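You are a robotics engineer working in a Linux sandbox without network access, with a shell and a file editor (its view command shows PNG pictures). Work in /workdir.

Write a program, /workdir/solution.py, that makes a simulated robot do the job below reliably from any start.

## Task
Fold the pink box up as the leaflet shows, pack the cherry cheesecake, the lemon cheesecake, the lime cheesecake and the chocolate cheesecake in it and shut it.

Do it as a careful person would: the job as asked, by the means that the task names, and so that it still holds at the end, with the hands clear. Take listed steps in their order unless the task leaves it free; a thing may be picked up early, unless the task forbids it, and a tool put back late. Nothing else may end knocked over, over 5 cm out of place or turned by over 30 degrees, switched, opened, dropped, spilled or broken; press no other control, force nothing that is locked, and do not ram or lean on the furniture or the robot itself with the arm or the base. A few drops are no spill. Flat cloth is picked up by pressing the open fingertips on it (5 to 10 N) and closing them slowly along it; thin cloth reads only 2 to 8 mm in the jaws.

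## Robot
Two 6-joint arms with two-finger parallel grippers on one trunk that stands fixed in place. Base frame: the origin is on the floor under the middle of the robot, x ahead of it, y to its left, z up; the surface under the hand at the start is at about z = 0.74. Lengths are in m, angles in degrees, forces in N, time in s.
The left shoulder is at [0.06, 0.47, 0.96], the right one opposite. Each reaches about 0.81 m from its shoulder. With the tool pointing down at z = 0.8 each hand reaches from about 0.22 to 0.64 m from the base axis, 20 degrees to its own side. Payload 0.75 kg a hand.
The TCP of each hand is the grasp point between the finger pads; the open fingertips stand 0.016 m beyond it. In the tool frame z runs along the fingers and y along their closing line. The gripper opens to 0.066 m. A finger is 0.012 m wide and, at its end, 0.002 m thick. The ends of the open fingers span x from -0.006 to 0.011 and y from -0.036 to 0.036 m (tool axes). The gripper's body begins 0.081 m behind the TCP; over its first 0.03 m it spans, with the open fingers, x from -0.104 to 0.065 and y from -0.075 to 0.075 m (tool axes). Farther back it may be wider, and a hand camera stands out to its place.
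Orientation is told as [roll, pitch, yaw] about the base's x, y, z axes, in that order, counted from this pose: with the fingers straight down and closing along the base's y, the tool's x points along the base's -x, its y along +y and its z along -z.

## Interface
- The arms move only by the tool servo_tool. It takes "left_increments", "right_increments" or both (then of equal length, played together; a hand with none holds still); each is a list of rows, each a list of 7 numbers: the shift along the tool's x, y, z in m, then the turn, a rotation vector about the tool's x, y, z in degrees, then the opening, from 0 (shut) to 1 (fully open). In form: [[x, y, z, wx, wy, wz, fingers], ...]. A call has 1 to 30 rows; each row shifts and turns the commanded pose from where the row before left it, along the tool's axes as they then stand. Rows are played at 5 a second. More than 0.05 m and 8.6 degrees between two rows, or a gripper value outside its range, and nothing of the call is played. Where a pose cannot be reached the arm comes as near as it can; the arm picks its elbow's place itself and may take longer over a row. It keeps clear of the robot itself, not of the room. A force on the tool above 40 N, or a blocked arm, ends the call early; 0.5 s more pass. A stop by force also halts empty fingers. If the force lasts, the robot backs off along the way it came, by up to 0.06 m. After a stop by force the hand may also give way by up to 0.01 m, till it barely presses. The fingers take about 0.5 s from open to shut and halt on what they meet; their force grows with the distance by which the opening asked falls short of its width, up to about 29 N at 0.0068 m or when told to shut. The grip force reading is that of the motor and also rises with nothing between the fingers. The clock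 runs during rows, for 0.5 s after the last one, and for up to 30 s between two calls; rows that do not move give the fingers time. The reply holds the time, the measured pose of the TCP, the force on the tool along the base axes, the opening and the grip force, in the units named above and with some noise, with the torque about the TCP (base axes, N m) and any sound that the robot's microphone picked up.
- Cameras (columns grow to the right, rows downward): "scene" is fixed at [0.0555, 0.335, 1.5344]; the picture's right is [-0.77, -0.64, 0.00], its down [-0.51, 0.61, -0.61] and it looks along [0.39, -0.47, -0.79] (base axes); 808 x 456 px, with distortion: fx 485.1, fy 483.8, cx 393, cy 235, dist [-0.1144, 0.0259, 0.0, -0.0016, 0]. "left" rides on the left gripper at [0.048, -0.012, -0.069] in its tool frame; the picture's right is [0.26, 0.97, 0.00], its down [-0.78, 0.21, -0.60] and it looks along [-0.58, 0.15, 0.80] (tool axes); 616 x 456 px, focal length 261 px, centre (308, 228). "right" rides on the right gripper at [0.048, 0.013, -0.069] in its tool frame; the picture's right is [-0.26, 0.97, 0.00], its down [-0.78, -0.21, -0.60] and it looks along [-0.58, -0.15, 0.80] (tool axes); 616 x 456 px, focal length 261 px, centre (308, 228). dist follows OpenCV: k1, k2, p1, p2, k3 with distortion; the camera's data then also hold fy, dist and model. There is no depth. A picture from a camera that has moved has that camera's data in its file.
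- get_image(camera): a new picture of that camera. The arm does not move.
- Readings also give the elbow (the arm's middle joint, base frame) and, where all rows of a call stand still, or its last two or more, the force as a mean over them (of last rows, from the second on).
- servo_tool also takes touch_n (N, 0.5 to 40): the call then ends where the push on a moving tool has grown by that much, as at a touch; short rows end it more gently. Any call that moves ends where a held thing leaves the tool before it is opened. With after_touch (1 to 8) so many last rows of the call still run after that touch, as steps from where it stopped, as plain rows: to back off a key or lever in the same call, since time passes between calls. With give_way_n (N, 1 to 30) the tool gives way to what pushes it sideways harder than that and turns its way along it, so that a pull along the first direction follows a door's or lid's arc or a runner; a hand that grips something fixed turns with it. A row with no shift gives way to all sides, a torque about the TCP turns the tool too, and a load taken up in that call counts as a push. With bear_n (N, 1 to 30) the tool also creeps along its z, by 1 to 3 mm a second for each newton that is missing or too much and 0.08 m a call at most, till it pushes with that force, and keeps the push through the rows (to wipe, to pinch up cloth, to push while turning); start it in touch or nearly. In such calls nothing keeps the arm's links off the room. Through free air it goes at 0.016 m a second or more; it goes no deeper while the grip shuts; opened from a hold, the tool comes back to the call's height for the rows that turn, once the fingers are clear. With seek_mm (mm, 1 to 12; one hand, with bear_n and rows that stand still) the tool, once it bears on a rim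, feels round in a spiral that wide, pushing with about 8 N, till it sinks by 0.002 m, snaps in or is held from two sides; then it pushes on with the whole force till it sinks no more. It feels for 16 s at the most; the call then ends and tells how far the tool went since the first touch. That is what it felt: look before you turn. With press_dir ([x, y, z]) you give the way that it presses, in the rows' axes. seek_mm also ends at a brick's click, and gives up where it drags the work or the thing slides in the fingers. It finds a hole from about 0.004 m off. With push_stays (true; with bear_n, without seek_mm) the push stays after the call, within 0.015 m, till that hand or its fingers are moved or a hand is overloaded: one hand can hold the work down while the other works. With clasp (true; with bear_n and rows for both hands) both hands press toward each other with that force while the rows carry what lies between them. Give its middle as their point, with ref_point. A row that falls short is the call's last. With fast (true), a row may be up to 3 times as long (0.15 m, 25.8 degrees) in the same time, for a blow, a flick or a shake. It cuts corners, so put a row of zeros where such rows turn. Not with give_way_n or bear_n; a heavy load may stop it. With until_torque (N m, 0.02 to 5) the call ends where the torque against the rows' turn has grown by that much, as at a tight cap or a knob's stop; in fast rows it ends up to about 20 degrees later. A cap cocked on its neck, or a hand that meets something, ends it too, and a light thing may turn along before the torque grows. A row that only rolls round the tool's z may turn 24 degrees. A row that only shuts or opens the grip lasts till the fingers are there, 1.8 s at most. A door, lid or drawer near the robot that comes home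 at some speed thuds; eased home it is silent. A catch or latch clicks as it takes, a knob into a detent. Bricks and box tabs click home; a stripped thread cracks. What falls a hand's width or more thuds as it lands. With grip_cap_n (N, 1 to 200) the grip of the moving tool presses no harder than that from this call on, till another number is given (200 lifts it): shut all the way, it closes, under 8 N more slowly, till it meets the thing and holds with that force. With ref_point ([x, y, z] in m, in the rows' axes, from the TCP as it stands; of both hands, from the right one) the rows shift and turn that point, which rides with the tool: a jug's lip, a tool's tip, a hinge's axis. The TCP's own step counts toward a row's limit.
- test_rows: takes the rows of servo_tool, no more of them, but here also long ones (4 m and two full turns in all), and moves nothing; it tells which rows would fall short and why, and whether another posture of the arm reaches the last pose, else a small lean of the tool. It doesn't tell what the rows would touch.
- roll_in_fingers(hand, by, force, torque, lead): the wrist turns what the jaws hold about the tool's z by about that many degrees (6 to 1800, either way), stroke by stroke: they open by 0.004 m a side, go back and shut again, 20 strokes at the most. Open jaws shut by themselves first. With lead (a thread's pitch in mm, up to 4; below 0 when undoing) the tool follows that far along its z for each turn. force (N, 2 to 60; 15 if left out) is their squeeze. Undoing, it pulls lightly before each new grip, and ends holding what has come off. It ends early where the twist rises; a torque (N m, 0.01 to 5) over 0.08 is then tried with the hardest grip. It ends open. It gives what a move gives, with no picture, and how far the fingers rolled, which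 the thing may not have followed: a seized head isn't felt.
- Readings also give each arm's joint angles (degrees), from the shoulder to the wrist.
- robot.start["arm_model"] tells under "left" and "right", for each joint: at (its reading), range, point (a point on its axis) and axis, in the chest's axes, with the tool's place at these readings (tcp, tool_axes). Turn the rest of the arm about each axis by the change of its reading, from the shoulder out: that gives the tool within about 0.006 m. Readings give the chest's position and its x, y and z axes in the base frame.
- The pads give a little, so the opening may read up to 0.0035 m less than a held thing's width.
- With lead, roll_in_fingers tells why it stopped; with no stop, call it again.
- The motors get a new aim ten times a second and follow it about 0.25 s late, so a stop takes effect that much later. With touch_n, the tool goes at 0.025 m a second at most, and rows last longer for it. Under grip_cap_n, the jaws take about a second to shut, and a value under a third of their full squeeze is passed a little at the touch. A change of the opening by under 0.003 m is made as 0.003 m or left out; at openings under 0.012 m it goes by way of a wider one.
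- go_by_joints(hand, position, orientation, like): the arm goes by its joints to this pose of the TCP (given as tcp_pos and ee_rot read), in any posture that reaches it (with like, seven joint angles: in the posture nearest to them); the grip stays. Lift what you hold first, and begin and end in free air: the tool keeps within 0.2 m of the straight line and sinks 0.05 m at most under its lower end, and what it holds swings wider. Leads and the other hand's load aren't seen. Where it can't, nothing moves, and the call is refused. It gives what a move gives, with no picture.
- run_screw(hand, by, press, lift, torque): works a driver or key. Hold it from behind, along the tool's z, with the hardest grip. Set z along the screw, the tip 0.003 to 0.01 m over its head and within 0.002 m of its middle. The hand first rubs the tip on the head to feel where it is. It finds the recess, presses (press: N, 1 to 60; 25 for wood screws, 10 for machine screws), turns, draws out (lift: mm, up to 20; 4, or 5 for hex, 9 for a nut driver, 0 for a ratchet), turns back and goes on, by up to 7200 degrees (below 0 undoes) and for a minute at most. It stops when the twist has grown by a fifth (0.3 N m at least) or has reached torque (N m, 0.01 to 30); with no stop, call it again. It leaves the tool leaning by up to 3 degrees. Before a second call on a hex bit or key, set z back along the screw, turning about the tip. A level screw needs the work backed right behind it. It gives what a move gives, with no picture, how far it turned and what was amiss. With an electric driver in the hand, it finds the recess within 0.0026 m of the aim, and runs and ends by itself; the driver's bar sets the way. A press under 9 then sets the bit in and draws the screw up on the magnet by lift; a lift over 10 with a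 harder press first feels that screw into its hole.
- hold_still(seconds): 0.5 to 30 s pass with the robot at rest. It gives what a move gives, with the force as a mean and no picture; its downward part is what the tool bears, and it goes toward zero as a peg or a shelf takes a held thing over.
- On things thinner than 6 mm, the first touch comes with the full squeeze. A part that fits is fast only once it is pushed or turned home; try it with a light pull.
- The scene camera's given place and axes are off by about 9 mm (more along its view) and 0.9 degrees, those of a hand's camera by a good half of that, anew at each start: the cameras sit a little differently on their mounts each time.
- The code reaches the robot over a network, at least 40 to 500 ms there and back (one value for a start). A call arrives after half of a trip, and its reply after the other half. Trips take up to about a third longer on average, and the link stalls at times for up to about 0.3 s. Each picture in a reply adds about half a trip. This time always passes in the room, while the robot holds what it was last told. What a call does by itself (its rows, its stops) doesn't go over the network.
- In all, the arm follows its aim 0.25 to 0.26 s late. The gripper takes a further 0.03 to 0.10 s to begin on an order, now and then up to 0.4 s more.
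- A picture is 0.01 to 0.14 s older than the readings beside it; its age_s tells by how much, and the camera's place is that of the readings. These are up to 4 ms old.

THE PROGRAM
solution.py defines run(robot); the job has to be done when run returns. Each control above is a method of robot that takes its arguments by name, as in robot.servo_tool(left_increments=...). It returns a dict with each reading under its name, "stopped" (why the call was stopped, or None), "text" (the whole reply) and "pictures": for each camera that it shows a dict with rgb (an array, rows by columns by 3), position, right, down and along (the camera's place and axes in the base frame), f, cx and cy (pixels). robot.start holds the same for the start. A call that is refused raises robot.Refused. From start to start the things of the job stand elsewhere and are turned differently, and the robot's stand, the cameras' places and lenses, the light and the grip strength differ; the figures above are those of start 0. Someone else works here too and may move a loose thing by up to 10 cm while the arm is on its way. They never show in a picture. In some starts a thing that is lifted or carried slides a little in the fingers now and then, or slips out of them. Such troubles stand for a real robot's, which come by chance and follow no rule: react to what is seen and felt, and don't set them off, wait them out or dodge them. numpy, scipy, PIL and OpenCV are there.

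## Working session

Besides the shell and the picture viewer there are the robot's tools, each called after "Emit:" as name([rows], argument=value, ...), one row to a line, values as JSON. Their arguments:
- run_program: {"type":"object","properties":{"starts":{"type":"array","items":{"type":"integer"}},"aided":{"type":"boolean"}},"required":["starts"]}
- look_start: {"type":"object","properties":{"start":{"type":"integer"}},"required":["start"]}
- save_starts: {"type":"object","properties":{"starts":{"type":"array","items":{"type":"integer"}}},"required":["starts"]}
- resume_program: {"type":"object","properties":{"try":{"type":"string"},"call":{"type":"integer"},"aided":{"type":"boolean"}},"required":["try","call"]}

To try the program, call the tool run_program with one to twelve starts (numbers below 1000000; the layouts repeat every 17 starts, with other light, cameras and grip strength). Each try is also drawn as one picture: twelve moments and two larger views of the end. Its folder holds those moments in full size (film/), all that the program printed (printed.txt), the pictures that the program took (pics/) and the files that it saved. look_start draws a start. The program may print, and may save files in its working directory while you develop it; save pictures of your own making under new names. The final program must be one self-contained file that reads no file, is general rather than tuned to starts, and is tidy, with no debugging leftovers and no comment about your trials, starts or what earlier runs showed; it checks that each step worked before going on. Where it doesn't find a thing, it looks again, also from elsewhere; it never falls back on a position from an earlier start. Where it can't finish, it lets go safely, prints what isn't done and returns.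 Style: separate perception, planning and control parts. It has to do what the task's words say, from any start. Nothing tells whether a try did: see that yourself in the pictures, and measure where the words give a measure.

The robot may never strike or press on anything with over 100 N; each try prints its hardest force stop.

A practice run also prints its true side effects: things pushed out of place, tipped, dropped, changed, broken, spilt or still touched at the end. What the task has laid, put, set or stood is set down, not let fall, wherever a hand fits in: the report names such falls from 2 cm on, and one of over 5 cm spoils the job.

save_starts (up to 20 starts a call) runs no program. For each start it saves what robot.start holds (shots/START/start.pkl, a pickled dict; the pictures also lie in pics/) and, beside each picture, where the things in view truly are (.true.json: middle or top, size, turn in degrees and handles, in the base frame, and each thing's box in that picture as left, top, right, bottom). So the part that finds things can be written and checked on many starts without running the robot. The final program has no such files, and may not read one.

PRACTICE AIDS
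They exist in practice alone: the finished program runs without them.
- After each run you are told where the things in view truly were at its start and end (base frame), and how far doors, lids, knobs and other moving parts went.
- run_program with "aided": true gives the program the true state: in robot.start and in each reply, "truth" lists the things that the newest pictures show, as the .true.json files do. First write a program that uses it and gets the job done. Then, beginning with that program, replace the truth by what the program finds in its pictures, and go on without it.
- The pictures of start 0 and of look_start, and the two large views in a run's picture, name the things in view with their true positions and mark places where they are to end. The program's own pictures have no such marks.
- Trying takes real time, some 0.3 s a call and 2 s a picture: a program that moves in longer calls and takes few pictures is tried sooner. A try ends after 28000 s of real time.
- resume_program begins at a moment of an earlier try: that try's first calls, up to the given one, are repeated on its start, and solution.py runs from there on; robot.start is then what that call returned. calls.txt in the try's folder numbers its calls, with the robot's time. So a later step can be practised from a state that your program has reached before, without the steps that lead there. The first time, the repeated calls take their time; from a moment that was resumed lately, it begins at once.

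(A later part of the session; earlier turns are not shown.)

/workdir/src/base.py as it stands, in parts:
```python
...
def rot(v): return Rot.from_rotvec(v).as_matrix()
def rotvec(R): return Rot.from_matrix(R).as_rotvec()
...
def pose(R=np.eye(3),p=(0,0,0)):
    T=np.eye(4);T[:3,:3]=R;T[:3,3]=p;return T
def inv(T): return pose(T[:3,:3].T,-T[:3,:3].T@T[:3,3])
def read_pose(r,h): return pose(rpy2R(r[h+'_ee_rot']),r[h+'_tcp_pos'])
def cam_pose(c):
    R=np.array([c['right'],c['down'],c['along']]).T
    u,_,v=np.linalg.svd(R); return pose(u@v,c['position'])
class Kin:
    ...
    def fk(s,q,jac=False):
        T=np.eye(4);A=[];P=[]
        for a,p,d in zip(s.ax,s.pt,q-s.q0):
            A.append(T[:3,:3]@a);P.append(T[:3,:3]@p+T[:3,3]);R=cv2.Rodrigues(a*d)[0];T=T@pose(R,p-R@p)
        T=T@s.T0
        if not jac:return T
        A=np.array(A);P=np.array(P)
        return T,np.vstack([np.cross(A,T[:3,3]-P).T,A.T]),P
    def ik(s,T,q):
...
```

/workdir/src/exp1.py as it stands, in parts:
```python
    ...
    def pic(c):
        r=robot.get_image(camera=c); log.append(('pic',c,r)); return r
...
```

View /workdir/tmp/m1.png

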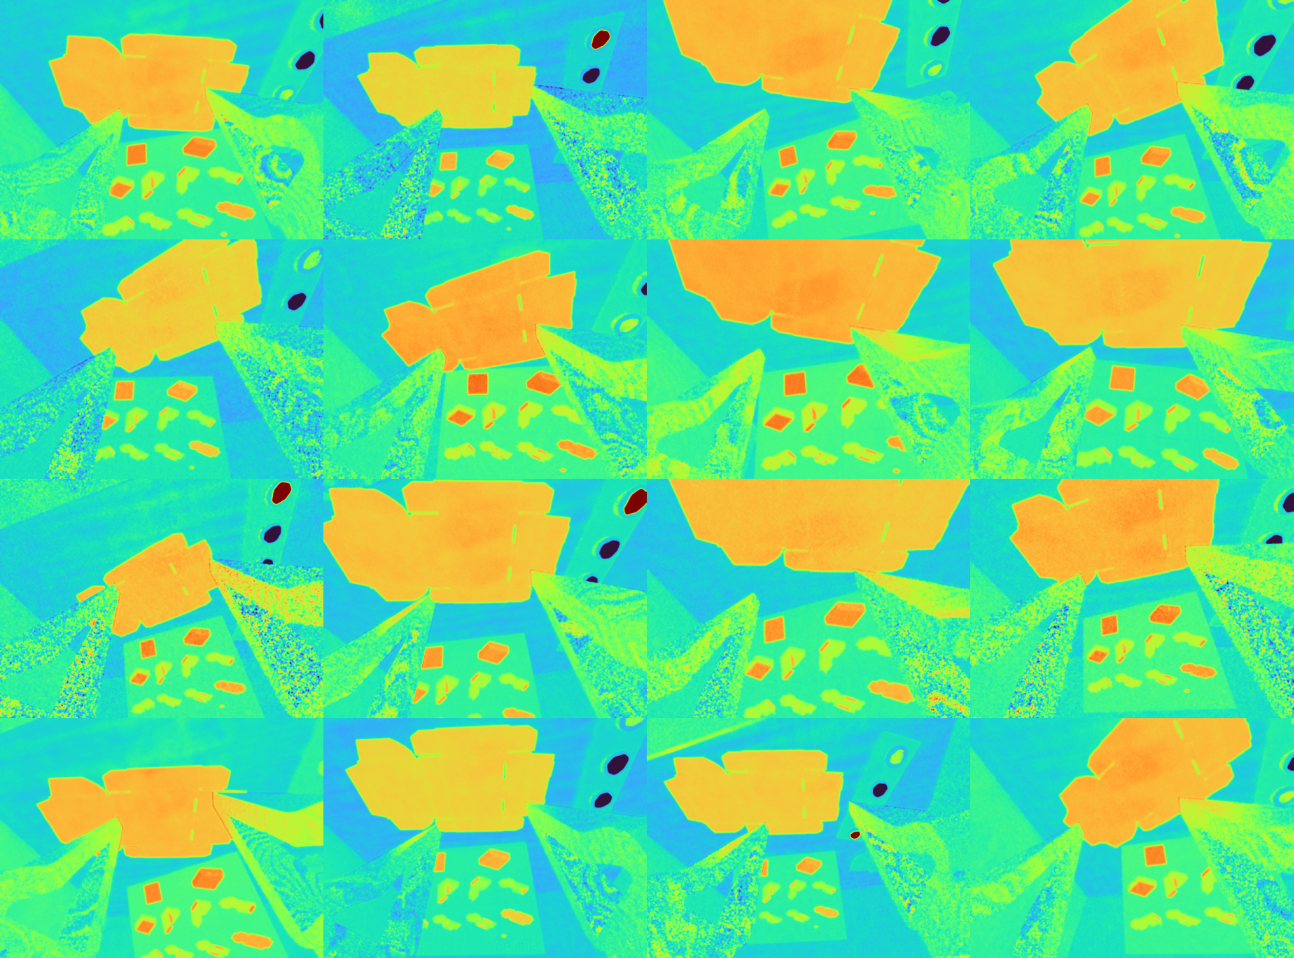

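```bash
cd /workdir; cat > src/boxmodel.py <<'E'
from base import *
CARD=0.003
def _mirror(half): return half+[(-x,y) for x,y in half[::-1]]
def _panels():
    """name -> (parent, hinge point, hinge axis, convex pieces), flat, in mm"""
    P={'base':(None,(0,0),(0,0,0),[_mirror([(81.5,-79),(81.5,79)])]),
       'front':('base',(0,-79),(-1,0,0),[_mirror([(83,-128.3),(83,-79)])]),
       'top':('front',(0,-128.3),(-1,0,0),[_mirror([(79.5,-134.8),(79.5,-128.3)])]),
       'inner':('top',(0,-134.8),(-1,0,0),[_mirror([(76.5,-182.5),(79.5,-134.8)])]+
                [[(s*29,-182.5),(s*30,-185.7),(s*60,-185.7),(s*61,-182.5)] for s in(1,-1)]),
       'back':('base',(0,79),(1,0,0),[_mirror([(81.5,79),(81.5,128.3)])]),
       'lid':('back',(0,128.3),(1,0,0),[_mirror([(77.1,128.3),(77.1,276.2)])]),
       'flap':('lid',(0,276.2),(1,0,0),[_mirror([(72,276.2),(60.5,317)])])}
    for s,n in((1,'R'),(-1,'L')):
        f=lambda q:[[(s*x,y) for x,y in q]]
        P['side'+n]=('base',(s*81.5,0),(0,-s,0),f([(81.5,-75.75),(130.7,-75.75),(130.7,75.75),(81.5,75.75)]))
        P['fear'+n]=('side'+n,(0,-75.75),(-1,0,0),f([(85,-75.75),(85,-135.5),(119,-135.5),(129,-116),(129,-75.75)]))
        P['bear'+n]=('side'+n,(0,75.75),(1,0,0),f([(85,75.75),(129,75.75),(129,114),(119,133),(85,133)]))
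        P['wing'+n]=('lid',(s*77.1,0),(0,-s,0),f([(77.1,135.5),(85,137),(92,142),(103,154),(117.5,181),(117.5,254),(77.1,269.5)]))
    return P
PANELS=_panels();NAMES=list(PANELS);IDX={n:i for i,n in enumerate(NAMES)}
SLOTS=[[(s*26.5,-75),(s*63,-75),(s*63,-70),(s*26.5,-70)] for s in(1,-1)]
def _ccw(q):
    q=np.array(q,float)/1000
    return q if np.sum(q[:,0]*np.roll(q[:,1],-1)-q[:,1]*np.roll(q[:,0],-1))>0 else q[::-1]
def _chain(n): return [] if PANELS[n][0] is None else _chain(PANELS[n][0])+[IDX[n]]
MOVES=np.array([[j in _chain(n) for j in range(len(NAMES))] for n in NAMES],float)
def build():
    global PIECES,EDGE
    PIECES=[];rows=[]
    for i,n in enumerate(NAMES):
        for q,hole in [(q,False) for q in PANELS[n][3]]+[(q,True) for q in SLOTS if n=='base']:
            q=_ccw(q);d=np.roll(q,-1,0)-q;L=np.linalg.norm(d,axis=1);d/=L[:,None];out=np.c_[d[:,1],-d[:,0],0*L]
            if not hole:
                PIECES.append((i,np.vstack([out,[0,0,1],[0,0,-1]]),np.r_[np.sum(out[:,:2]*q,1),CARD,0],q))
            for a,e,l,o in zip(q,d,L,out):
                k=max(1,int(l/0.004))
                for t in (np.arange(k)+.5)/k*l:
                    for z,f in((0,-1),(CARD,1)): rows.append([i,*(a+e*t),z,*e,0,*(-o if hole else o),f,hole])
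    EDGE=np.array(rows)
build()
def frames(ang):
    """pose of every panel (flat coordinates -> box frame); ang in radians, ordered as NAMES"""
    F=[np.eye(4)];H=[(np.zeros(3),np.zeros(3))]
    for n,a in zip(NAMES[1:],ang[1:]):
        par,p,ax,_=PANELS[n];p=np.array([p[0]/1000,p[1]/1000,CARD/2]);ax=np.array(ax,float)
        R=cv2.Rodrigues(ax*a)[0];G=F[IDX[par]]
        F.append(G@pose(R,p-R@p));H.append((G[:3,:3]@p+G[:3,3],G[:3,:3]@ax))
    return np.array(F),np.array(H)
def angles(**deg):
    a=np.zeros(len(NAMES))
    for k,v in deg.items():a[IDX[k]]=np.radians(v)
    return a
def cast(F,eye,dirs):
    """depth factor and panel of the first hit of each ray (inf, -1 for none)"""
    best=np.full(len(dirs),np.inf);who=np.full(len(dirs),-1)
    for i,N,c,_ in PIECES:
        Nw=N@F[i,:3,:3].T;gap=c-Nw@(eye-F[i,:3,3]);den=dirs@Nw.T
        den[np.abs(den)<1e-12]=1e-12;t=gap/den
        lo=np.where(den<0,t,0).max(1);hi=np.where(den>0,t,np.inf).min(1)
        hit=(lo<hi)&(lo<best);best[hit]=lo[hit];who[hit]=i
    return best,who
class Picture:
    def __init__(s,c):
        s.rgb=np.asarray(c['rgb'],np.float32);s.given=cam_pose(c);s.h,s.w=s.rgb.shape[:2]
        s.f=np.array([c['f'],c.get('fy',c['f'])]);s.c=np.array([c['cx'],c['cy']])-0.5
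        s.dist=np.array(c['dist'],float) if c.get('dist') is not None else None
        s.soft=cv2.GaussianBlur(s.rgb,(0,0),0.7)
        b=cv2.GaussianBlur(s.rgb,(0,0),1.0);L=np.log(b+4)
        s.pink=L[...,0]+L[...,2]-2*L[...,1];s.lum=b[...,0]
    def pixel(s,X):
        x=X[...,:2]/np.maximum(X[...,2:],1e-3)
        if s.dist is not None:
            k1,k2,p1,p2,k3=s.dist;r=np.minimum(np.sum(x*x,-1),2.0);a,b=x[...,0],x[...,1]
            x=x*(1+k1*r+k2*r*r+k3*r**3)[...,None]+np.stack([2*p1*a*b+p2*(r+2*a*a),p1*(r+2*b*b)+2*p2*a*b],-1)
        return x*s.f+s.c
    def ray(s,uv):
        x=(np.asarray(uv,float)-s.c)/s.f
        if s.dist is not None: x=cv2.undistortPoints(x.reshape(-1,1,2),np.eye(3),s.dist).reshape(x.shape)
        return np.concatenate([x,np.ones(x.shape[:-1]+(1,))],-1)
    def at(s,img,uv):
        m=uv.reshape(len(uv),-1,2).astype(np.float32)
        o=cv2.remap(img,m[...,0],m[...,1],cv2.INTER_LINEAR,borderMode=cv2.BORDER_REPLICATE)
        return o.reshape(uv.shape[:-1]+img.shape[2:])
    def inside(s,uv,m=2): return (uv[...,0]>m)&(uv[...,1]>m)&(uv[...,0]<s.w-1-m)&(uv[...,1]<s.h-1-m)
def contours(pic,C,ang):
    """visible outline points of the card as seen by a camera at C (box frame)"""
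    F,H=frames(ang);k=EDGE[:,0].astype(int);R=F[k,:3,:3];eye=C[:3,3]
    X=np.einsum('nij,nj->ni',R,EDGE[:,1:4])+F[k,:3,3];E=np.einsum('nij,nj->ni',R,EDGE[:,4:7])
    O=np.einsum('nij,nj->ni',R,EDGE[:,7:10]);N=R[:,:,2]*EDGE[:,10:11];V=eye-X
    keep=(np.sum(O*V,1)>0)!=(np.sum(N*V,1)>0)
    Xc=-V@C[:3,:3];uv=pic.pixel(Xc);keep&=(Xc[:,2]>0.03)&pic.inside(uv,4)&(np.abs(Xc[:,:2]).max(1)<1.3*Xc[:,2])
    X,E,O,N,V,k,Xc,uv,hole=(a[keep] for a in(X,E,O,N,V,k,Xc,uv,EDGE[:,11]>0))
    m=np.cross(V,E);m/=np.linalg.norm(m,axis=1)[:,None]+1e-12;m*=np.sign(np.sum(m*(O+N),1))[:,None]
    t=pic.pixel(Xc+1e-4*E@C[:3,:3])-uv;tl=np.linalg.norm(t,axis=1)+1e-12;n=np.c_[t[:,1],-t[:,0]]/tl[:,None]
    gain=np.sum(n*(pic.pixel(Xc+1e-4*m@C[:3,:3])-uv),1)/1e-4;n*=np.sign(gain)[:,None];gain=np.abs(gain)+1e-6
    d=np.vstack([-V,-V+m*(1.0/gain)[:,None],-V+m*(3.0/gain)[:,None]]);dep,who=cast(F,eye,d);dep=dep.reshape(3,-1);who=who.reshape(3,-1)
    dist=np.linalg.norm(V,axis=1);clear=(1-dep[0])*dist<0.0007
    outer=(who[1]<0)&(who[2]<0)|hole&(who[2]==0)&(gain>900)
    step=~outer&~hole&((np.minimum(dep[1],dep[2])-1)*dist>0.006)&(who[1]>=0)&(who[2]>=0)
    ok=clear&(outer|step)&(tl*gain**-1/1e-4>0.25)
    return dict(X=X[ok],m=m[ok],n=n[ok],uv=uv[ok],gain=gain[ok],k=k[ok],outer=outer[ok],H=H,dist=dist[ok])
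def search(pic,c,reach,level):
    """offset (px) of the picture's edge from each outline point, and its weight"""
    s=np.arange(-reach-3,reach+3.01,0.5);uv=c['uv'][:,None]+s[None,:,None]*c['n'][:,None]
    if not len(uv):return np.zeros(0),np.zeros(0)
    pk=pic.at(pic.pink,uv);lum=pic.at(pic.lum,uv);col=pic.at(pic.soft,uv);good=pic.inside(uv,1)&(lum>level[1])
    i=np.arange(6,len(s)-6);both=good[:,i-5]&good[:,i+5]&good[:,i]
    near=np.exp(-0.5*(s[i]/(reach*0.8))**2)
    drop=np.clip(pk[:,i-3]-pk[:,i+3],0,None)*(pk[:,i-5]>level[0])*(pk[:,i+5]<level[0]-0.08)*both
    g=np.log(lum+4);g2=np.log(col[...,0]+4);jump=np.abs(g2[:,i-2]-g2[:,i+2])*(pk[:,i-5]>level[0])*(pk[:,i+5]>level[0])*both
    score=np.where(c['outer'][:,None],drop,jump);j=np.argmax(score*near,1);r=np.arange(len(j));best=score[r,j];j=j+6
    a,b=col[r,j-5],col[r,j+5];w=col[r[:,None],j[:,None]+np.arange(-5,6)]
    mix=np.einsum('nsc,nc->ns',w-b[:,None],a-b)/(np.sum((a-b)**2,1)[:,None]+1e-6)
    mix=np.clip(mix,0,1);off=s[j-5]+0.5*(mix.sum(1)-0.5)
    off=np.where(c['outer'],off,s[j])
    weight=np.where(c['outer'],best>0.12,0.5*(best>0.05))
    return off,weight
def levels(pic):
    """pinkness above which a pixel is card, and brightness below which it is the robot"""
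    lit=pic.lum>0.3*np.percentile(pic.lum,90)
    v=pic.pink[lit];h,e=np.histogram(v,np.arange(0.2,0.56,0.02));peak=e[np.argmax(h)]+0.01
    card=lit&(np.abs(pic.pink-peak)<0.06)
    return peak-0.13,0.25*np.median(pic.lum[card]) if card.any() else 30
def refine(pic,C,ang,free=(),reaches=(12,8,5,3,2,2),prior=None):
    """camera pose in the box frame and fold angles that put the outline on the picture's edges"""
    C=C.copy();ang=ang.copy();level=levels(pic);fi=[IDX[n] for n in free];C0=C.copy();a0=ang.copy()
    W=np.diag(1/np.r_[[0.03]*3,[0.15]*3,[0.5]*len(fi)]**2)
    for reach in reaches:
        c=contours(pic,C,ang);off,w=search(pic,c,reach,level)
        J=np.c_[-c['m'],-np.cross(c['X']-C[:3,3],c['m'])]
        for j in fi: J=np.c_[J,np.sum(np.cross(c['H'][j,1],c['X']-c['H'][j,0])*c['m'],1)*MOVES[c['k'],j]]
        J=J*c['gain'][:,None];d=np.zeros(J.shape[1]);now=np.r_[C[:3,3]-C0[:3,3],rotvec(C[:3,:3]@C0[:3,:3].T),(ang-a0)[fi]]
        for it in range(6):
            r=off-J@d;u=w/(1+(r/(reach/4*(2 if it==0 else 1)))**2)**2
            A=J.T@(J*u[:,None])+W;d=np.linalg.solve(A,J.T@(u*off)-W@now)
        C[:3,3]+=d[:3];C[:3,:3]=rot(d[3:6])@C[:3,:3];ang[fi]+=d[6:]
    r=off-J@d
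    return C,ang,dict(c=c,r=r,w=w,n=int(np.sum((w>0)&(np.abs(r)<1))),of=len(r),rms=float(np.sqrt(np.mean(r[(w>0)&(np.abs(r)<1.5)]**2))),cov=np.linalg.inv(A))
def draw(pic,C,ang,z=2,fit=None):
    o=cv2.resize(np.clip(pic.rgb[...,::-1]*1.15,0,255).astype(np.uint8),None,fx=z,fy=z,interpolation=cv2.INTER_CUBIC)
    c=contours(pic,C,ang)
    for uv,ou in zip(c['uv'],c['outer']): cv2.circle(o,tuple(((uv+.5)*z-.5).round().astype(int)),1,(0,255,0) if ou else (255,255,0),-1)
    return o
E
cat > tmp/an3.py <<'E'
import sys;sys.path.insert(0,'src')
from boxmodel import *
np.set_printoptions(precision=1,suppress=True,linewidth=200)
poses=np.load('tmp/poses.npy');out=[];ims=[]
for run,s in(('003_start0',0),('003_start16',16)):
    log=pickle.load(open(f'runs/{run}/log.pkl','rb'));B=pose(rot([0,0,poses[s,2]]),[*poses[s,:2],0.74])
    for e in log[1:]:
        if e[0]=='move':last=e
        if e[0]!='pic':continue
        h=e[1];pic=Picture(e[2]['pictures'][h]);t=time.time()
        try:C,a,f=refine(pic,inv(B)@pic.given,angles(),reaches=(40,30,20,12,8,5,3,2,2))
        except Exception as x:print('fail',x);continue
        D=B@C;out.append((s,h,last[3],pic.given,D,f['n'],f['rms'],pic,C,f['cov']))
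        print(s,h,f['n'],f['of'],round(f['rms'],2),(D-pic.given)[:3,3]*1e3,np.degrees(rotvec(D[:3,:3]@pic.given[:3,:3].T)),np.sqrt(np.diag(f['cov']))[:3]*1e3*.4,round(time.time()-t,1)) if s==0 else 0
        if len(ims)<30:ims.append(draw(pic,C,a,1))
pickle.dump(out,open('tmp/cal.pkl','wb'))
cv2.imwrite('tmp/m1.png',np.vstack([np.hstack(ims[i*3:i*3+3]) for i in (4,5)]))
E
python3 tmp/an3.py 2>&1 | grep -v Warn | head -70
```

```text
0 right 162 220 0.22 [  1.9 -13.   14.8] [ 1.1  5.2 -2.3] [0.5 0.3 0.2] 0.1
0 right 169 224 0.26 [  2.1 -13.6  14.7] [ 1.2  5.2 -2.1] [0.6 0.3 0.2] 0.1
0 right 152 213 0.23 [  1.9 -12.8  14.6] [ 1.1  5.1 -2.4] [0.5 0.3 0.2] 0.1
0 right 158 218 0.23 [  1.9 -12.8  14.7] [ 1.1  5.1 -2.4] [0.5 0.3 0.2] 0.1
0 right 265 361 0.4 [ 2.3 -3.4 15. ] [ 2.6  4.4 -2. ] [0.2 0.1 0.1] 0.2
0 right 249 369 0.39 [ 2.3 -2.9 14.8] [ 2.4  4.4 -2.1] [0.2 0.2 0.1] 0.2
0 right 247 368 0.39 [ 2.3 -3.1 14.9] [ 2.4  4.4 -2. ] [0.2 0.2 0.1] 0.2
0 right 266 360 0.38 [ 1.9 -3.5 14.9] [ 2.6  4.4 -1.9] [0.2 0.2 0.1] 0.2
0 right 169 241 0.35 [ -1.2 -12.4  12.3] [ 1.1  4.7 -3. ] [0.7 0.4 0.3] 0.1
0 right 232 317 0.38 [  1.3 -11.6  12.5] [ 2.9  4.7 -1.9] [0.4 0.2 0.1] 0.2
0 right 207 275 0.39 [ 2.4 -9.4 16.3] [ 2.1  5.1 -1.9] [0.4 0.3 0.1] 0.1
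0 right 155 236 0.43 [ -3.1 -10.3  11.8] [ 1.   4.5 -3. ] [0.3 0.2 0.1] 0.1
0 right 199 227 0.27 [-1.7 -6.8 14.8] [ 1.8  5.  -1.5] [0.5 0.3 0.2] 0.1
0 right 277 386 0.37 [ 4.6 -6.9 20.3] [2.6 4.7 0.1] [0.4 0.3 0.1] 0.2
0 right 139 205 0.38 [ 4.6 -9.6 19.8] [ 3.   4.8 -0.5] [0.4 0.2 0.2] 0.1
0 right 235 382 0.35 [  5.9 -13.3  15.5] [ 3.2  4.5 -1.4] [0.3 0.2 0.1] 0.2
0 right 185 255 0.49 [ 2.4 -4.5 12.5] [ 2.8  4.6 -1.8] [0.5 0.2 0.1] 0.1
0 right 142 218 0.43 [ 1.4 -4.3 14.8] [ 3.1  4.4 -1.7] [0.5 0.2 0.1] 0.1
0 right 193 247 0.38 [ 3.7 -2.1 16.8] [ 2.6  4.7 -2.4] [0.4 0.2 0.2] 0.1
0 right 213 349 0.39 [ 4.9 -8.9 20.5] [ 3.3  4.4 -0.6] [0.3 0.4 0.1] 0.2
0 right 269 363 0.39 [-7.2 -3.2  8.8] [ 3.6  3.3 -1.2] [0.6 0.3 0.4] 0.2
0 right 226 364 0.38 [-3.2 -2.7 11.1] [ 3.7  3.9 -1.3] [0.5 0.3 0.4] 0.2
0 right 229 362 0.42 [-3.1 -2.2 11.7] [ 3.6  4.  -1.3] [0.4 0.3 0.4] 0.2
0 right 244 363 0.39 [-3.5 -4.9  9.3] [ 3.9  3.9 -1.2] [0.4 0.4 0.4] 0.2
0 right 273 363 0.38 [-7.  -3.2  8.4] [ 3.7  3.3 -1.2] [0.6 0.3 0.4] 0.2
0 left 221 296 0.42 [-5.2 -8.8 -9. ] [-0.  -1.6 -0.4] [0.2 0.2 0.2] 0.1
0 left 209 292 0.5 [-5.9 -8.9 -9.5] [-0.1 -1.7 -0.3] [0.3 0.2 0.3] 0.1
0 left 223 293 0.43 [-4.9 -9.2 -8.7] [ 0.  -1.6 -0.4] [0.2 0.2 0.2] 0.1
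0 left 223 293 0.42 [-4.8 -8.9 -8.7] [ 0.  -1.6 -0.4] [0.2 0.2 0.2] 0.1
0 left 223 309 0.49 [-4.2 -8.4 -9. ] [-0.1 -1.6 -0.7] [0.2 0.1 0.2] 0.1
0 left 224 312 0.49 [-4.  -8.2 -9.4] [-0.1 -1.6 -0.7] [0.2 0.1 0.2] 0.1
0 left 262 336 0.4 [ -6.4  -6.6 -10.3] [ 0.3 -1.7 -0.2] [0.2 0.1 0.2] 0.2
0 left 254 336 0.41 [ -6.4  -6.6 -10.1] [ 0.3 -1.7 -0.2] [0.2 0.1 0.3] 0.2
0 left 258 326 0.39 [ -6.3  -6.7 -10. ] [ 0.3 -1.7 -0.1] [0.2 0.1 0.2] 0.2
0 left 252 321 0.38 [ -6.1  -7.  -10.1] [ 0.4 -1.6 -0.1] [0.2 0.1 0.2] 0.2
0 left 249 324 0.38 [-5.6 -7.2 -9.8] [ 0.4 -1.6 -0.1] [0.2 0.1 0.2] 0.2
0 left 242 336 0.39 [-5.5 -7.2 -9.7] [ 0.5 -1.6 -0. ] [0.2 0.1 0.2] 0.2
0 left 277 343 0.38 [-7.8 -7.1 -9.5] [ 0.7 -1.6  0.1] [0.2 0.1 0.3] 0.2
0 left 265 355 0.43 [ -7.8  -7.8 -10.1] [ 0.  -1.8  0.1] [0.1 0.2 0.2] 0.2
0 left 265 328 0.4 [-7.7 -7.8 -9.8] [ 0.2 -1.7  0.5] [0.2 0.2 0.2] 0.2
0 left 210 380 0.36 [-10.   -5.  -10.9] [ 0.1 -1.8 -0.4] [0.1 0.2 0.3] 0.2
0 left 245 354 0.49 [ -7.1  -7.9 -10.3] [-0.4 -1.6 -1. ] [0.1 0.1 0.2] 0.2
0 left 147 230 0.59 [-5.5 -8.1 -9.1] [-0.5 -1.1 -1.2] [0.1 0.2 0.4] 0.1
0 left 261 340 0.39 [-9.  -7.9 -9.7] [ 0.4 -1.7 -0.1] [0.1 0.1 0.2] 0.2
0 left 261 351 0.4 [-7.3 -7.4 -9.9] [ 0.4 -1.6  0.4] [0.2 0.1 0.2] 0.2
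0 left 267 347 0.38 [ -6.2  -5.8 -11. ] [-0.4 -1.8 -0.6] [0.1 0.2 0.2] 0.2
0 left 256 345 0.38 [-8.1 -8.6 -9.4] [ 0.3 -1.7 -0.3] [0.1 0.1 0.2] 0.2
0 left 270 360 0.43 [-7.5 -7.1 -9.9] [-0.1 -1.7 -0.6] [0.1 0.1 0.2] 0.2
0 left 157 230 0.31 [-3.7 -8.6 -8.9] [-0.2 -1.4 -1. ] [0.3 0.2 0.2] 0.2
0 left 38 66 0.25 [ 0.9  3.4 -7.8] [ 0.2 -0.8 -1.2] [6.2 4.6 5.8] 0.1
0 left 63 66 0.25 [-14.5   0.4 -12.4] [ 0.4 -2.4 -0.2] [1.  2.5 4.5] 0.1
0 left 60 62 0.24 [-14.2   0.9 -12.5] [ 0.3 -2.4 -0.2] [1.  2.7 4.5] 0.1
0 left 60 62 0.23 [-14.3   0.5 -12.2] [ 0.4 -2.4 -0.2] [1.  2.7 4.6] 0.1
0 left 35 62 0.28 [ 0.1  2.5 -7.8] [ 0.3 -0.9 -1. ] [9.7 5.6 5.9] 0.1
```

View /workdir/tmp/m1.png

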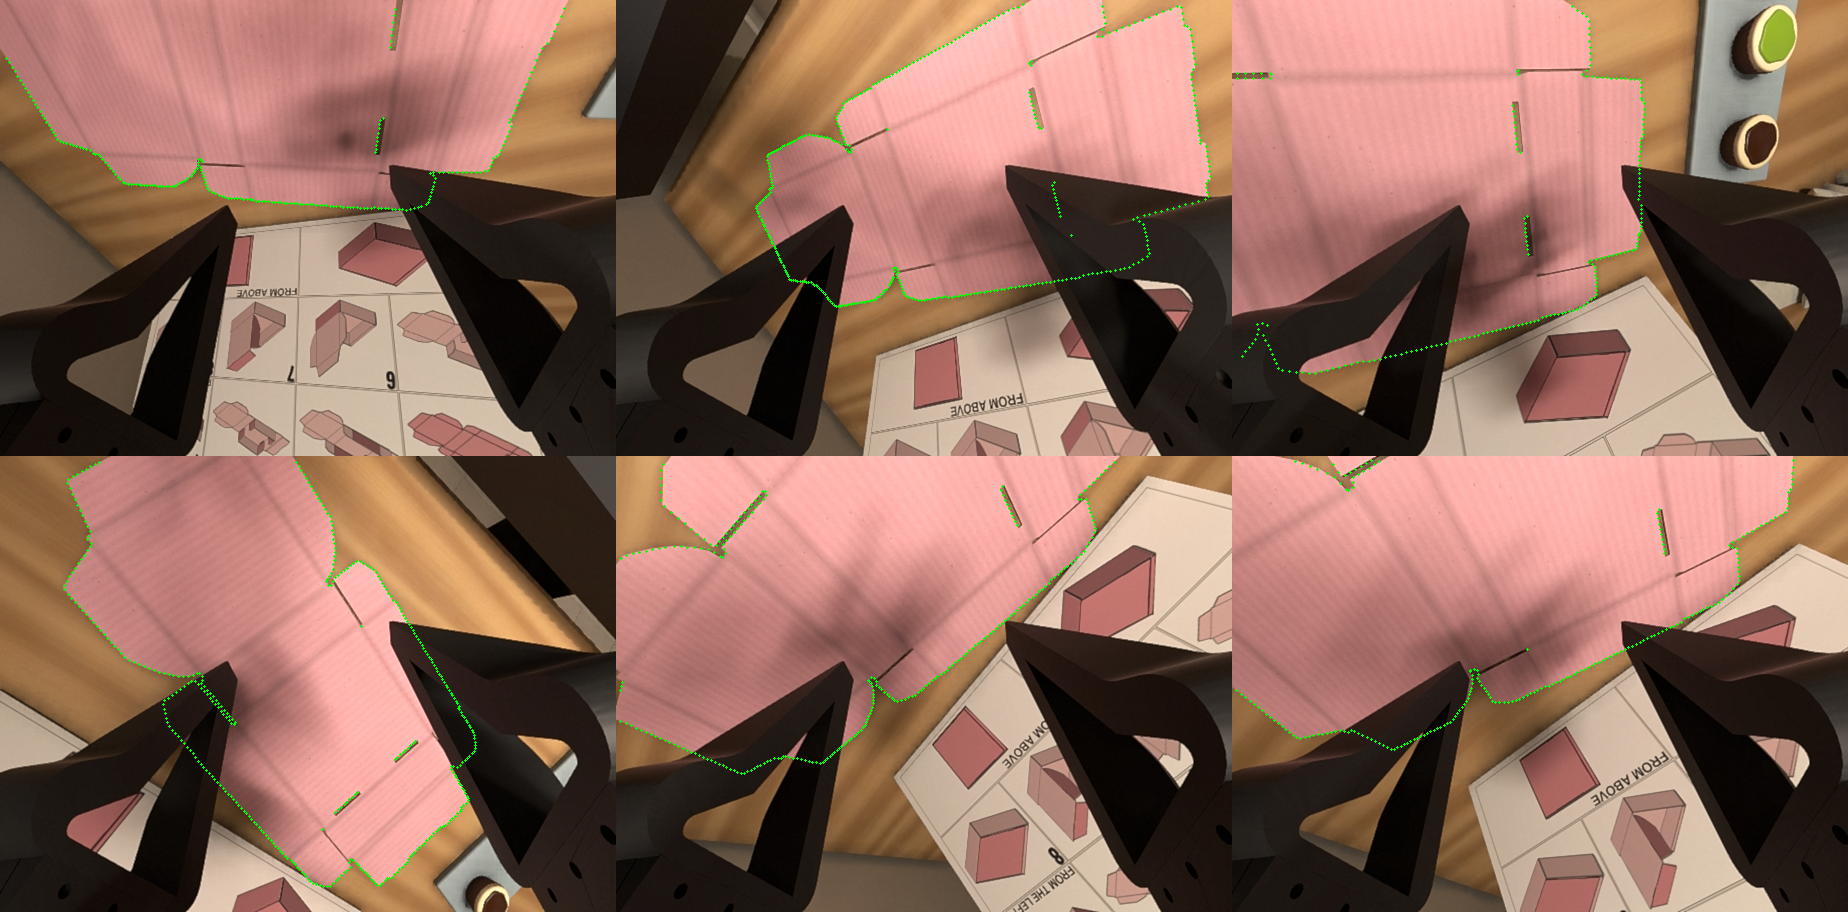

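```bash
cd /workdir; cat > tmp/an4.py <<'E'
import sys;sys.path.insert(0,'src')
from boxmodel import *
np.set_printoptions(precision=1,suppress=True,linewidth=200)
out=pickle.load(open('tmp/cal.pkl','rb'))
acc={}
for s,h,r,G,D,n,rms,pic,C,cov in out:
    if n<150:continue
    C,a,f=refine(pic,C,angles(),reaches=(4,3,3))
    c=f['c'];ok=f['w']>0
    for X,m,g,rr,k in zip(c['X'][ok],c['m'][ok],c['gain'][ok],f['r'][ok],c['k'][ok]):
        e=EDGE[np.argmin(np.linalg.norm(EDGE[:,1:4]-X,axis=1)+(EDGE[:,0]!=k))]
        o=e[7:10];d=rr/g/(m@o)
        if m@o<0.6:continue
        key=(NAMES[k].rstrip('LR'),round(o[0]*np.sign(X[0]),2)+0.,round(o[1],2)+0.,round(1e3*(o@e[1:4]),1))
        acc.setdefault(key,[]).append((d*1e3,X[2]>0.001))
for k in sorted(acc):
    v=np.array(acc[k]);f=lambda x:'%5.2f(%d)'%(np.median(x),len(x)) if len(x) else '-'
    print(k,'top',f(v[v[:,1]>0,0]),'bottom',f(v[v[:,1]==0,0]))
E
python3 tmp/an4.py
cat > tmp/an5.py <<'E'
import sys;sys.path.insert(0,'src')
from boxmodel import *
from scipy.optimize import least_squares
np.set_printoptions(precision=2,suppress=True,linewidth=200)
out=pickle.load(open('tmp/cal.pkl','rb'))
for run,S in(('003_start0',0),('003_start16',16)):
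  st=pickle.load(open(f'runs/{run}/log.pkl','rb'))[0][1]
  for H in('right','left'):
    K=Kin(st,H);D=[(read_pose(r,H),np.radians(r[H+'_joint angles'])[Kin.J],G,D) for s,h,r,G,D,n,rms,pic,C,cov in out if s==S and h==H and n>130]
    M=inv(D[0][0])@D[0][2]
    Q=[K.ik(G@inv(M),q)[0] for T,q,G,_ in D]
    def grav(q):
        T,J,P=K.fk(q,True);A=J[3:].T
        coms=[(1,(P[1]+P[2])/2,.8),(2,(P[2]+P[3])/2,.35),(3,(P[3]+P[4])/2,.4),(4,(P[4]+P[5])/2,.15),(5,P[5]+0.02*T[:3,2]+0.01*T[:3,0],.7)]
        return np.array([sum(A[j]@np.cross(c-P[j],[0,0,-9.8*m]) for k,c,m in coms if k>=j) for j in range(6)])
    Gs=[grav(q) for q in Q]
    for name,n in(('off',6),('off+mount',12),('off+mount+sag',16)):
        def res(x):
            x=np.r_[x,np.zeros(16-len(x))];r=[]
            for q,g,(T,_,G,Dm) in zip(Q,Gs,D):
                F=K.fk(q+x[:6]+np.r_[0,x[12:16],0]*g*0.01)@M@pose(rot(x[9:12]),x[6:9])
                tip=np.r_[0,0,0.15,1]
                r+=list((F@tip-Dm@tip)[:3]*1e3)+list(rotvec(F[:3,:3]@Dm[:3,:3].T)*150)
            return np.r_[r,x[:6]/0.04,x[6:9]/0.003,x[9:12]/0.006,x[12:]/2]
        s=least_squares(res,np.zeros(n));r=s.fun[:-16].reshape(-1,6)
        print(S,H,name,'rms',np.sqrt((r**2).mean(0)),'off',np.degrees(s.x[:6]),s.x[6:9]*1e3,np.degrees(s.x[9:12]),s.x[12:])
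E
python3 tmp/an5.py
```

```text
('back', np.float64(0.0), np.float64(1.0), np.float64(128.3)) top  0.96(46) bottom  1.08(8)
('back', np.float64(1.0), np.float64(0.0), np.float64(81.5)) top -0.04(139) bottom -0.42(105)
('base', np.float64(-1.0), np.float64(0.0), np.float64(-63.0)) top -0.23(22) bottom -
('base', np.float64(0.0), np.float64(-1.0), np.float64(70.0)) top -0.05(439) bottom -
('base', np.float64(0.0), np.float64(1.0), np.float64(-75.0)) top  0.08(492) bottom -
('base', np.float64(1.0), np.float64(0.0), np.float64(26.5)) top  0.06(34) bottom -
('base', np.float64(1.0), np.float64(0.0), np.float64(81.5)) top  0.82(2) bottom -
('bear', np.float64(-1.0), np.float64(0.0), np.float64(-85.0)) top  0.08(140) bottom -0.37(157)
('bear', np.float64(0.0), np.float64(1.0), np.float64(133.0)) top -0.02(443) bottom -0.51(107)
('bear', np.float64(0.88), np.float64(0.47), np.float64(167.2)) top -0.50(477) bottom -0.90(40)
('bear', np.float64(1.0), np.float64(0.0), np.float64(129.0)) top -0.15(966) bottom -0.29(184)
('fear', np.float64(-1.0), np.float64(0.0), np.float64(-85.0)) top -0.24(18) bottom -1.83(36)
('fear', np.float64(0.0), np.float64(-1.0), np.float64(135.5)) top  0.18(368) bottom -0.00(315)
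('fear', np.float64(0.89), np.float64(-0.46), np.float64(167.7)) top  0.32(361) bottom -0.10(10)
('fear', np.float64(1.0), np.float64(0.0), np.float64(129.0)) top  0.17(605) bottom  0.12(59)
('flap', np.float64(0.0), np.float64(1.0), np.float64(317.0)) top -0.06(395) bottom -
('flap', np.float64(0.96), np.float64(0.27), np.float64(144.2)) top -0.08(634) bottom -0.20(82)
('front', np.float64(0.0), np.float64(-1.0), np.float64(128.3)) top  0.23(38) bottom  0.75(6)
('front', np.float64(1.0), np.float64(0.0), np.float64(83.0)) top -0.50(2) bottom -
('inner', np.float64(-0.95), np.float64(-0.3), np.float64(26.8)) top  0.76(35) bottom -1.15(12)
('inner', np.float64(0.0), np.float64(-1.0), np.float64(182.5)) top  0.04(722) bottom  0.07(113)
('inner', np.float64(0.0), np.float64(-1.0), np.float64(185.7)) top -0.15(443) bottom -0.10(41)
('inner', np.float64(0.95), np.float64(-0.3), np.float64(112.7)) top  1.01(52) bottom -0.09(5)
('inner', np.float64(1.0), np.float64(-0.06), np.float64(87.8)) top -0.24(727) bottom -0.85(89)
('lid', np.float64(0.0), np.float64(1.0), np.float64(276.2)) top  0.35(42) bottom -
('lid', np.float64(1.0), np.float64(0.0), np.float64(77.1)) top -0.00(212) bottom  0.52(41)
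('side', np.float64(0.0), np.float64(-1.0), np.float64(75.8)) top  0.18(11) bottom -0.08(5)
('side', np.float64(0.0), np.float64(1.0), np.float64(75.8)) top  0.46(34) bottom  0.85(1)
('side', np.float64(1.0), np.float64(0.0), np.float64(130.7)) top  0.02(3385) bottom  0.00(620)
('top', np.float64(1.0), np.float64(0.0), np.float64(79.5)) top -0.39(23) bottom -1.07(7)
('wing', np.float64(0.19), np.float64(-0.98), np.float64(-118.7)) top -0.08(18) bottom -1.17(64)
('wing', np.float64(0.36), np.float64(0.93), np.float64(279.2)) top  0.19(349) bottom  0.79(50)
('wing', np.float64(0.58), np.float64(-0.81), np.float64(-62.1)) top  0.02(54) bottom -0.93(62)
('wing', np.float64(0.74), np.float64(-0.68), np.float64(-28.1)) top  0.41(160) bottom -0.31(288)
('wing', np.float64(0.88), np.float64(-0.47), np.float64(17.9)) top  0.72(438) bottom  0.07(466)
('wing', np.float64(1.0), np.float64(0.0), np.float64(117.5)) top  0.19(1402) bottom  0.20(530)
0 right off rms [2.09 3.05 1.65 0.77 1.28 0.42] off [-2.   -0.64 -1.    4.18  4.23 -1.3 ] [] [] []
0 right off+mount rms [1.63 1.53 1.81 1.17 1.36 0.37] off [-1.96 -0.46 -0.65  4.04  2.84 -1.33] [-1.65  0.59 -4.62] [ 0.99 -0.19 -0.16] []
0 right off+mount+sag rms [1.24 1.25 1.2  0.88 1.57 0.34] off [-2.02  1.61 -1.81  4.    3.08 -1.42] [-2.37  0.27 -7.91] [0.67 0.04 0.02] [-0.32  0.3   0.07  0.15]
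0 left off rms [1.87 0.7  0.86 0.57 1.11 0.59] off [ 1.21  1.05 -0.26 -1.88 -1.34  1.28] [] [] []
0 left off+mount rms [0.7  0.33 0.3  0.23 0.21 0.18] off [ 0.94 -0.08  0.32 -1.63 -1.29  0.92] [-2.42 -8.3   4.34] [0.1  0.26 0.2 ] []
0 left off+mount+sag rms [0.68 0.3  0.27 0.29 0.22 0.18] off [ 0.89  0.18  0.82 -1.66 -1.16  0.9 ] [-3.   -7.86  3.72] [0.08 0.22 0.18] [-0.02 -0.27 -0.23 -0.53]
16 right off rms [1.46 2.03 1.18 1.03 1.24 0.66] off [-1.41 -0.7   0.63  3.21 -0.72 -1.55] [] [] []
16 right off+mount rms [1.27 1.32 0.86 0.46 0.9  0.36] off [-1.1  -0.99  1.01  2.79 -0.83 -1.11] [-0.07  3.5   1.41] [0.72 0.3  0.19] []
16 right off+mount+sag rms [1.17 1.15 0.79 0.47 1.02 0.29] off [-1.11 -0.94  0.2   2.89 -0.88 -1.12] [-0.46  3.21  1.6 ] [0.75 0.18 0.11] [-0.01  0.37  1.63 -0.38]
16 left off rms [0.57 0.95 0.9  0.33 0.35 0.34] off [-0.32 -1.61  1.54  2.96 -1.37 -4.3 ] [] [] []
16 left off+mount rms [0.41 0.39 0.34 0.22 0.23 0.15] off [-0.49 -0.44  0.17  2.81 -0.89 -4.19] [-1.9   0.87 -5.53] [-0.25 -0.2  -0.01] []
16 left off+mount+sag rms [0.38 0.38 0.26 0.23 0.26 0.16] off [-0.52 -0.8   0.21  2.84 -0.85 -4.24] [-2.16  0.88 -5.49] [-0.23 -0.2  -0.  ] [ 0.08 -0.   -0.   -0.4 ]
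```

```bash
cd /workdir; cat > tmp/an6.py <<'E'
import sys;sys.path.insert(0,'src')
from boxmodel import *
from scipy.optimize import least_squares
np.set_printoptions(precision=2,suppress=True,linewidth=200)
out=pickle.load(open('tmp/cal.pkl','rb'))
for run,S in(('003_start0',0),('003_start16',16)):
  st=pickle.load(open(f'runs/{run}/log.pkl','rb'))[0][1]
  for H in('right',):
    K=Kin(st,H);D=[(read_pose(r,H),np.radians(r[H+'_joint angles'])[Kin.J],G,D) for s,h,r,G,D,n,rms,pic,C,cov in out if s==S and h==H and n>130]
    M=inv(D[0][0])@D[0][2]
    Q=[K.ik(G@inv(M),q)[0] for T,q,G,_ in D]
    def grav(q,cx=0.01):
        T,J,P=K.fk(q,True);A=J[3:].T
        coms=[(1,(P[1]+P[2])/2,.8),(2,(P[2]+P[3])/2,.35),(3,(P[3]+P[4])/2,.4),(4,(P[4]+P[5])/2,.15),(5,P[5]+0.02*T[:3,2]+cx*T[:3,0],.7)]
        return np.array([sum(A[j]@np.cross(c-P[j],[0,0,-9.8*m]) for k,c,m in coms if k>=j) for j in range(6)])
    def model(x,q):
        g=grav(q,x[16]*0.01)
        return K.fk(q+x[:6]+np.r_[0,0,0,x[12:15]]*np.tanh(g/(0.05*np.exp(x[15]))))@M@pose(rot(x[9:12]),x[6:9])
    def res(x):
        r=[]
        for q,(T,_,G,Dm) in zip(Q,D):
            F=model(x,q);tip=np.r_[0,0,0.15,1]
            r+=list((F@tip-Dm@tip)[:3]*1e3)+list(rotvec(F[:3,:3]@Dm[:3,:3].T)*150)
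        return np.r_[r,x[:6]/0.04,x[6:9]/0.003,x[9:12]/0.006,x[12:15]/0.02,x[15:]/2]
    s=least_squares(res,np.zeros(17));r=s.fun[:-17].reshape(-1,6)
    print(S,H,'rms',np.sqrt((r**2).mean(0)),'off',np.degrees(s.x[:6]),s.x[6:9]*1e3,np.degrees(s.x[9:12]),np.degrees(s.x[12:15]),s.x[15:])
    Mt=M@pose(rot(s.x[9:12]),s.x[6:9])
    for q,(T,_,G,Dm) in list(zip(Q,D))[::1 if S==0 else 2]:
        qt,_=K.ik(Dm@inv(Mt),q);print(np.degrees(q).round(0),np.degrees(qt-q-s.x[:6]),grav(q,s.x[16]*.01))
E
python3 tmp/an6.py
```

```text
0 right rms [1.56 1.29 1.7  1.23 1.22 0.36] off [-2.04 -0.57 -0.91  3.88  3.16 -1.3 ] [-1.2  -1.04 -3.67] [ 1.34 -0.16 -0.14] [ 0.29  0.33 -0.35] [-0.73  2.02]
[ 46.  40.  67. -12.  81. -14.] [-0.37 -0.37  0.25  0.85 -0.27 -0.73] [ 0.    8.07  3.43  0.21 -0.25  0.02]
[ 46.  40.  64. -12.  84. -15.] [-0.42 -0.38  0.29  0.86 -0.33 -0.75] [ 0.    8.11  3.46  0.22 -0.25  0.02]
[ 46.  42.  67. -12.  79. -13.] [-0.33 -0.42  0.39  0.83 -0.38 -0.72] [ 0.    8.15  3.38  0.21 -0.25  0.02]
[ 46.  42.  66. -12.  80. -14.] [-0.33 -0.45  0.44  0.8  -0.42 -0.68] [ 0.    8.15  3.38  0.21 -0.27  0.02]
[ 32.  15. 109.  13.  48.  57.] [ 0.14  0.25 -0.54 -0.58  0.92  0.65] [ 0.    5.89  3.23 -0.23  0.04 -0.03]
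[ 34.  12. 114.  13.  46.  59.] [ 0.14  0.19 -0.51 -0.67  0.92  0.78] [ 0.    5.55  3.2  -0.22  0.06 -0.03]
[ 33.  12. 113.  13.  46.  59.] [ 0.15  0.21 -0.55 -0.65  0.94  0.77] [ 0.    5.6   3.25 -0.23  0.07 -0.03]
[ 32.  13. 110.  13.  47.  57.] [ 0.16  0.23 -0.51 -0.62  0.91  0.7 ] [ 0.    5.8   3.29 -0.23  0.07 -0.03]
[ 47.  37.  68. -25.  85.  -8.] [-0.08 -0.62  0.8   0.54 -1.08 -0.28] [ 0.    7.89  3.44  0.4  -0.28  0.05]
[ 26.  21.  91.   3.  75. -23.] [-0.84  0.49 -0.51  1.03  0.34 -1.03] [ 0.    6.53  3.3   0.01 -0.24 -0.01]
[ 38.  52.  43. -17. 109.  -2.] [ 0.05  0.73 -1.63  0.18  0.36 -0.46] [ 0.    8.65  3.32  0.24 -0.48  0.04]
[ 44.  36.  76. -16.  69.   8.] [ 0.17 -0.58  1.07  0.23 -1.06  0.08] [ 0.    7.78  3.4   0.22 -0.16  0.04]
[ 42.  41.  52. -11.  91.  46.] [ 0.39  0.54 -0.96 -0.34  0.39  0.12] [ 0.    8.39  3.65  0.08 -0.16  0.03]
[ 34.  48.  42.   9. 109.  63.] [ 0.37  2.8  -5.35 -0.62  3.12  0.44] [ 0.    8.59  3.45 -0.26 -0.36  0.03]
[31. 40. 70. 23. 70. 28.] [-0.05  0.63 -1.18 -0.15  1.27  0.6 ] [ 0.    8.2   3.5  -0.39 -0.14 -0.04]
[ 25.  42.  62.   1. 108. -28.] [-0.48  0.95 -1.69  0.48  0.77 -0.34] [ 0.    7.91  3.13  0.05 -0.59 -0.04]
[ 27.  14. 102.   6.  49.  63.] [ 0.08  0.82 -1.1  -0.26  1.17  0.5 ] [ 0.    6.2   3.63 -0.18  0.19 -0.04]
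[23. 22. 93.  9. 58. 45.] [ 0.22  0.75 -1.06 -0.36  0.92  0.66] [ 0.    6.76  3.49 -0.21  0.01 -0.02]
[28. 33. 79. -4. 92. 38.] [ 0.31  1.13 -1.8  -0.49  0.9   0.02] [ 0.    7.23  3.04 -0.02 -0.49  0.04]
[29. 28. 85. 26. 72. 32.] [-0.12  0.49 -1.   -0.5   1.11  0.67] [ 0.    7.17  3.39 -0.44 -0.21 -0.04]
[ 16. -19. 121.   1.  78.  16.] [-0.52 -0.16  0.85  0.02 -1.27 -0.7 ] [ 0.    2.84  3.6  -0.05 -0.13 -0.  ]
[ 16. -19. 121.   1.  78.  16.] [-0.71  0.81 -0.31  0.17 -0.44 -0.81] [ 0.    2.82  3.6  -0.05 -0.13 -0.  ]
[ 16. -19. 121.   1.  78.  16.] [-0.6   0.86 -0.46  0.13 -0.3  -0.65] [ 0.    2.82  3.6  -0.05 -0.13 -0.  ]
[ 16. -19. 121.   1.  78.  15.] [-1.3   0.72  0.13  0.42 -0.79 -1.49] [ 0.    2.81  3.6  -0.05 -0.13 -0.  ]
[ 16. -19. 121.   1.  78.  15.] [-0.57 -0.1   0.87  0.06 -1.32 -0.75] [ 0.    2.81  3.6  -0.05 -0.13 -0.  ]
16 right rms [1.02 0.94 0.81 0.65 1.   0.27] off [-1.17 -1.12  0.9   2.99 -0.75 -1.16] [-0.16  2.59  2.37] [0.8  0.14 0.07] [ 0.29  0.03 -0.07] [-1.4   0.87]
[ 54.  39.  68. -10.  82.  -6.] [ 0.22 -0.41  0.71  0.07 -0.44  0.26] [ 0.    8.07  3.48  0.17 -0.19  0.01]
[ 54.  41.  69. -11.  79.  -6.] [ 0.12 -0.17  0.28  0.2  -0.12  0.04] [ 0.    8.1   3.39  0.16 -0.2   0.01]
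[ 43.  12. 114.  12.  44.  68.] [ 0.03  0.1  -0.28 -0.18  0.39  0.17] [ 0.    5.58  3.24 -0.15  0.12 -0.01]
[ 45.   9. 118.  11.  43.  70.] [-0.23  0.06 -0.52  0.08  0.87 -0.27] [ 0.    5.27  3.23 -0.15  0.14 -0.01]
[ 56.  36.  69. -23.  88.  -1.] [ 0.21 -0.41  0.72  0.12 -0.54  0.46] [ 0.    7.86  3.45  0.35 -0.26  0.02]
[ 46.  47.  52. -13. 107.   6.] [ 0.01  0.18 -0.16  0.12  0.01  0.04] [ 0.    8.41  3.33  0.19 -0.45  0.02]
[ 50.  38.  58. -10.  90.  54.] [ 0.09  0.26 -0.33 -0.13  0.15  0.13] [ 0.    8.2   3.67  0.12 -0.13  0.01]
[ 33.  35.  75.   5. 102. -21.] [-0.33  0.56 -0.65  0.12  0.47 -0.38] [ 0.    7.38  3.08 -0.06 -0.53 -0.02]
[ 32.  17. 102.   8.  54.  53.] [-0.24  0.19 -0.16  0.14  0.18 -0.46] [ 0.    6.25  3.45 -0.14  0.08 -0.01]
[38. 23. 93. 28. 65. 39.] [-0.24  0.25 -0.51 -0.06  0.76 -0.1 ] [ 0.    6.78  3.43 -0.39 -0.1  -0.02]
[ 16. -19. 122.   1.  77.  16.] [-1.16  0.24 -0.15  0.21 -0.03 -1.47] [ 0.    2.85  3.66 -0.03 -0.06 -0.  ]
[ 16. -19. 122.   1.  77.  16.] [-1.48  0.09  0.18  0.4  -0.32 -1.89] [ 0.    2.84  3.66 -0.03 -0.06 -0.  ]
```

```bash
cd /workdir; cat > tmp/an7.py <<'E'
import sys;sys.path.insert(0,'src')
from boxmodel import *
log=pickle.load(open(f'runs/003_start16/log.pkl','rb'))
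P=[e for e in log if e[0]=='pic' and e[1]=='right'][-5:]
M=[e for e in log if e[0]=='move' and e[1]=='right'][-5:]
ims=[]
for e,m in zip(P,M):
    print(m[3]['right_grip_width'],m[3]['right_grip_force'],(inv(read_pose(m[3],'right'))@cam_pose(e[2]['pictures']['right'])).round(4)[:3].tolist())
    im=(255*(e[2]['pictures']['right']['rgb'][...,::-1]/255.)**0.55).astype(np.uint8)
    ims.append(cv2.resize(im,None,fx=1.5,fy=1.5,interpolation=cv2.INTER_CUBIC))
cv2.imwrite('tmp/m1.png',np.vstack([np.hstack(ims[i*2:i*2+2]) for i in range(2)]))
print(P[0][2].keys())
P=[e for e in log if e[0]=='move' and e[1]=='left'][-1]
e=[e for e in log if e[0]=='pic' and e[1]=='left'][-1]
print((inv(read_pose(P[3],'left'))@cam_pose(e[2]['pictures']['left'])).round(4)[:3].tolist())
E
python3 tmp/an7.py
```

```text
0.0661 0.2 [[-0.2558, -0.7761, -0.5764, 0.0486], [0.9667, -0.2048, -0.1532, 0.0131], [0.0008, -0.5964, 0.8027, -0.0695]]
0.0329 0.0 [[-0.2559, -0.7757, -0.577, 0.0488], [0.9667, -0.2057, -0.1521, 0.0131], [-0.0007, -0.5967, 0.8025, -0.0695]]
0.0171 0.1 [[-0.2555, -0.776, -0.5767, 0.0485], [0.9668, -0.2054, -0.152, 0.0132], [-0.0005, -0.5964, 0.8027, -0.0695]]
0.0 25.9 [[-0.2555, -0.7762, -0.5764, 0.0485], [0.9668, -0.2053, -0.1521, 0.0132], [-0.0003, -0.5961, 0.8029, -0.0695]]
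0.0661 0.1 [[-0.2556, -0.7764, -0.5761, 0.0484], [0.9668, -0.2053, -0.1522, 0.013], [-0.0001, -0.5958, 0.8031, -0.0694]]
dict_keys(['stopped', 'text', 'taken', 'truth', 'pictures'])
[[0.2564, -0.7762, -0.5761, 0.0486], [0.9666, 0.2055, 0.1533, -0.0119], [-0.0006, -0.5961, 0.8029, -0.0694]]
```

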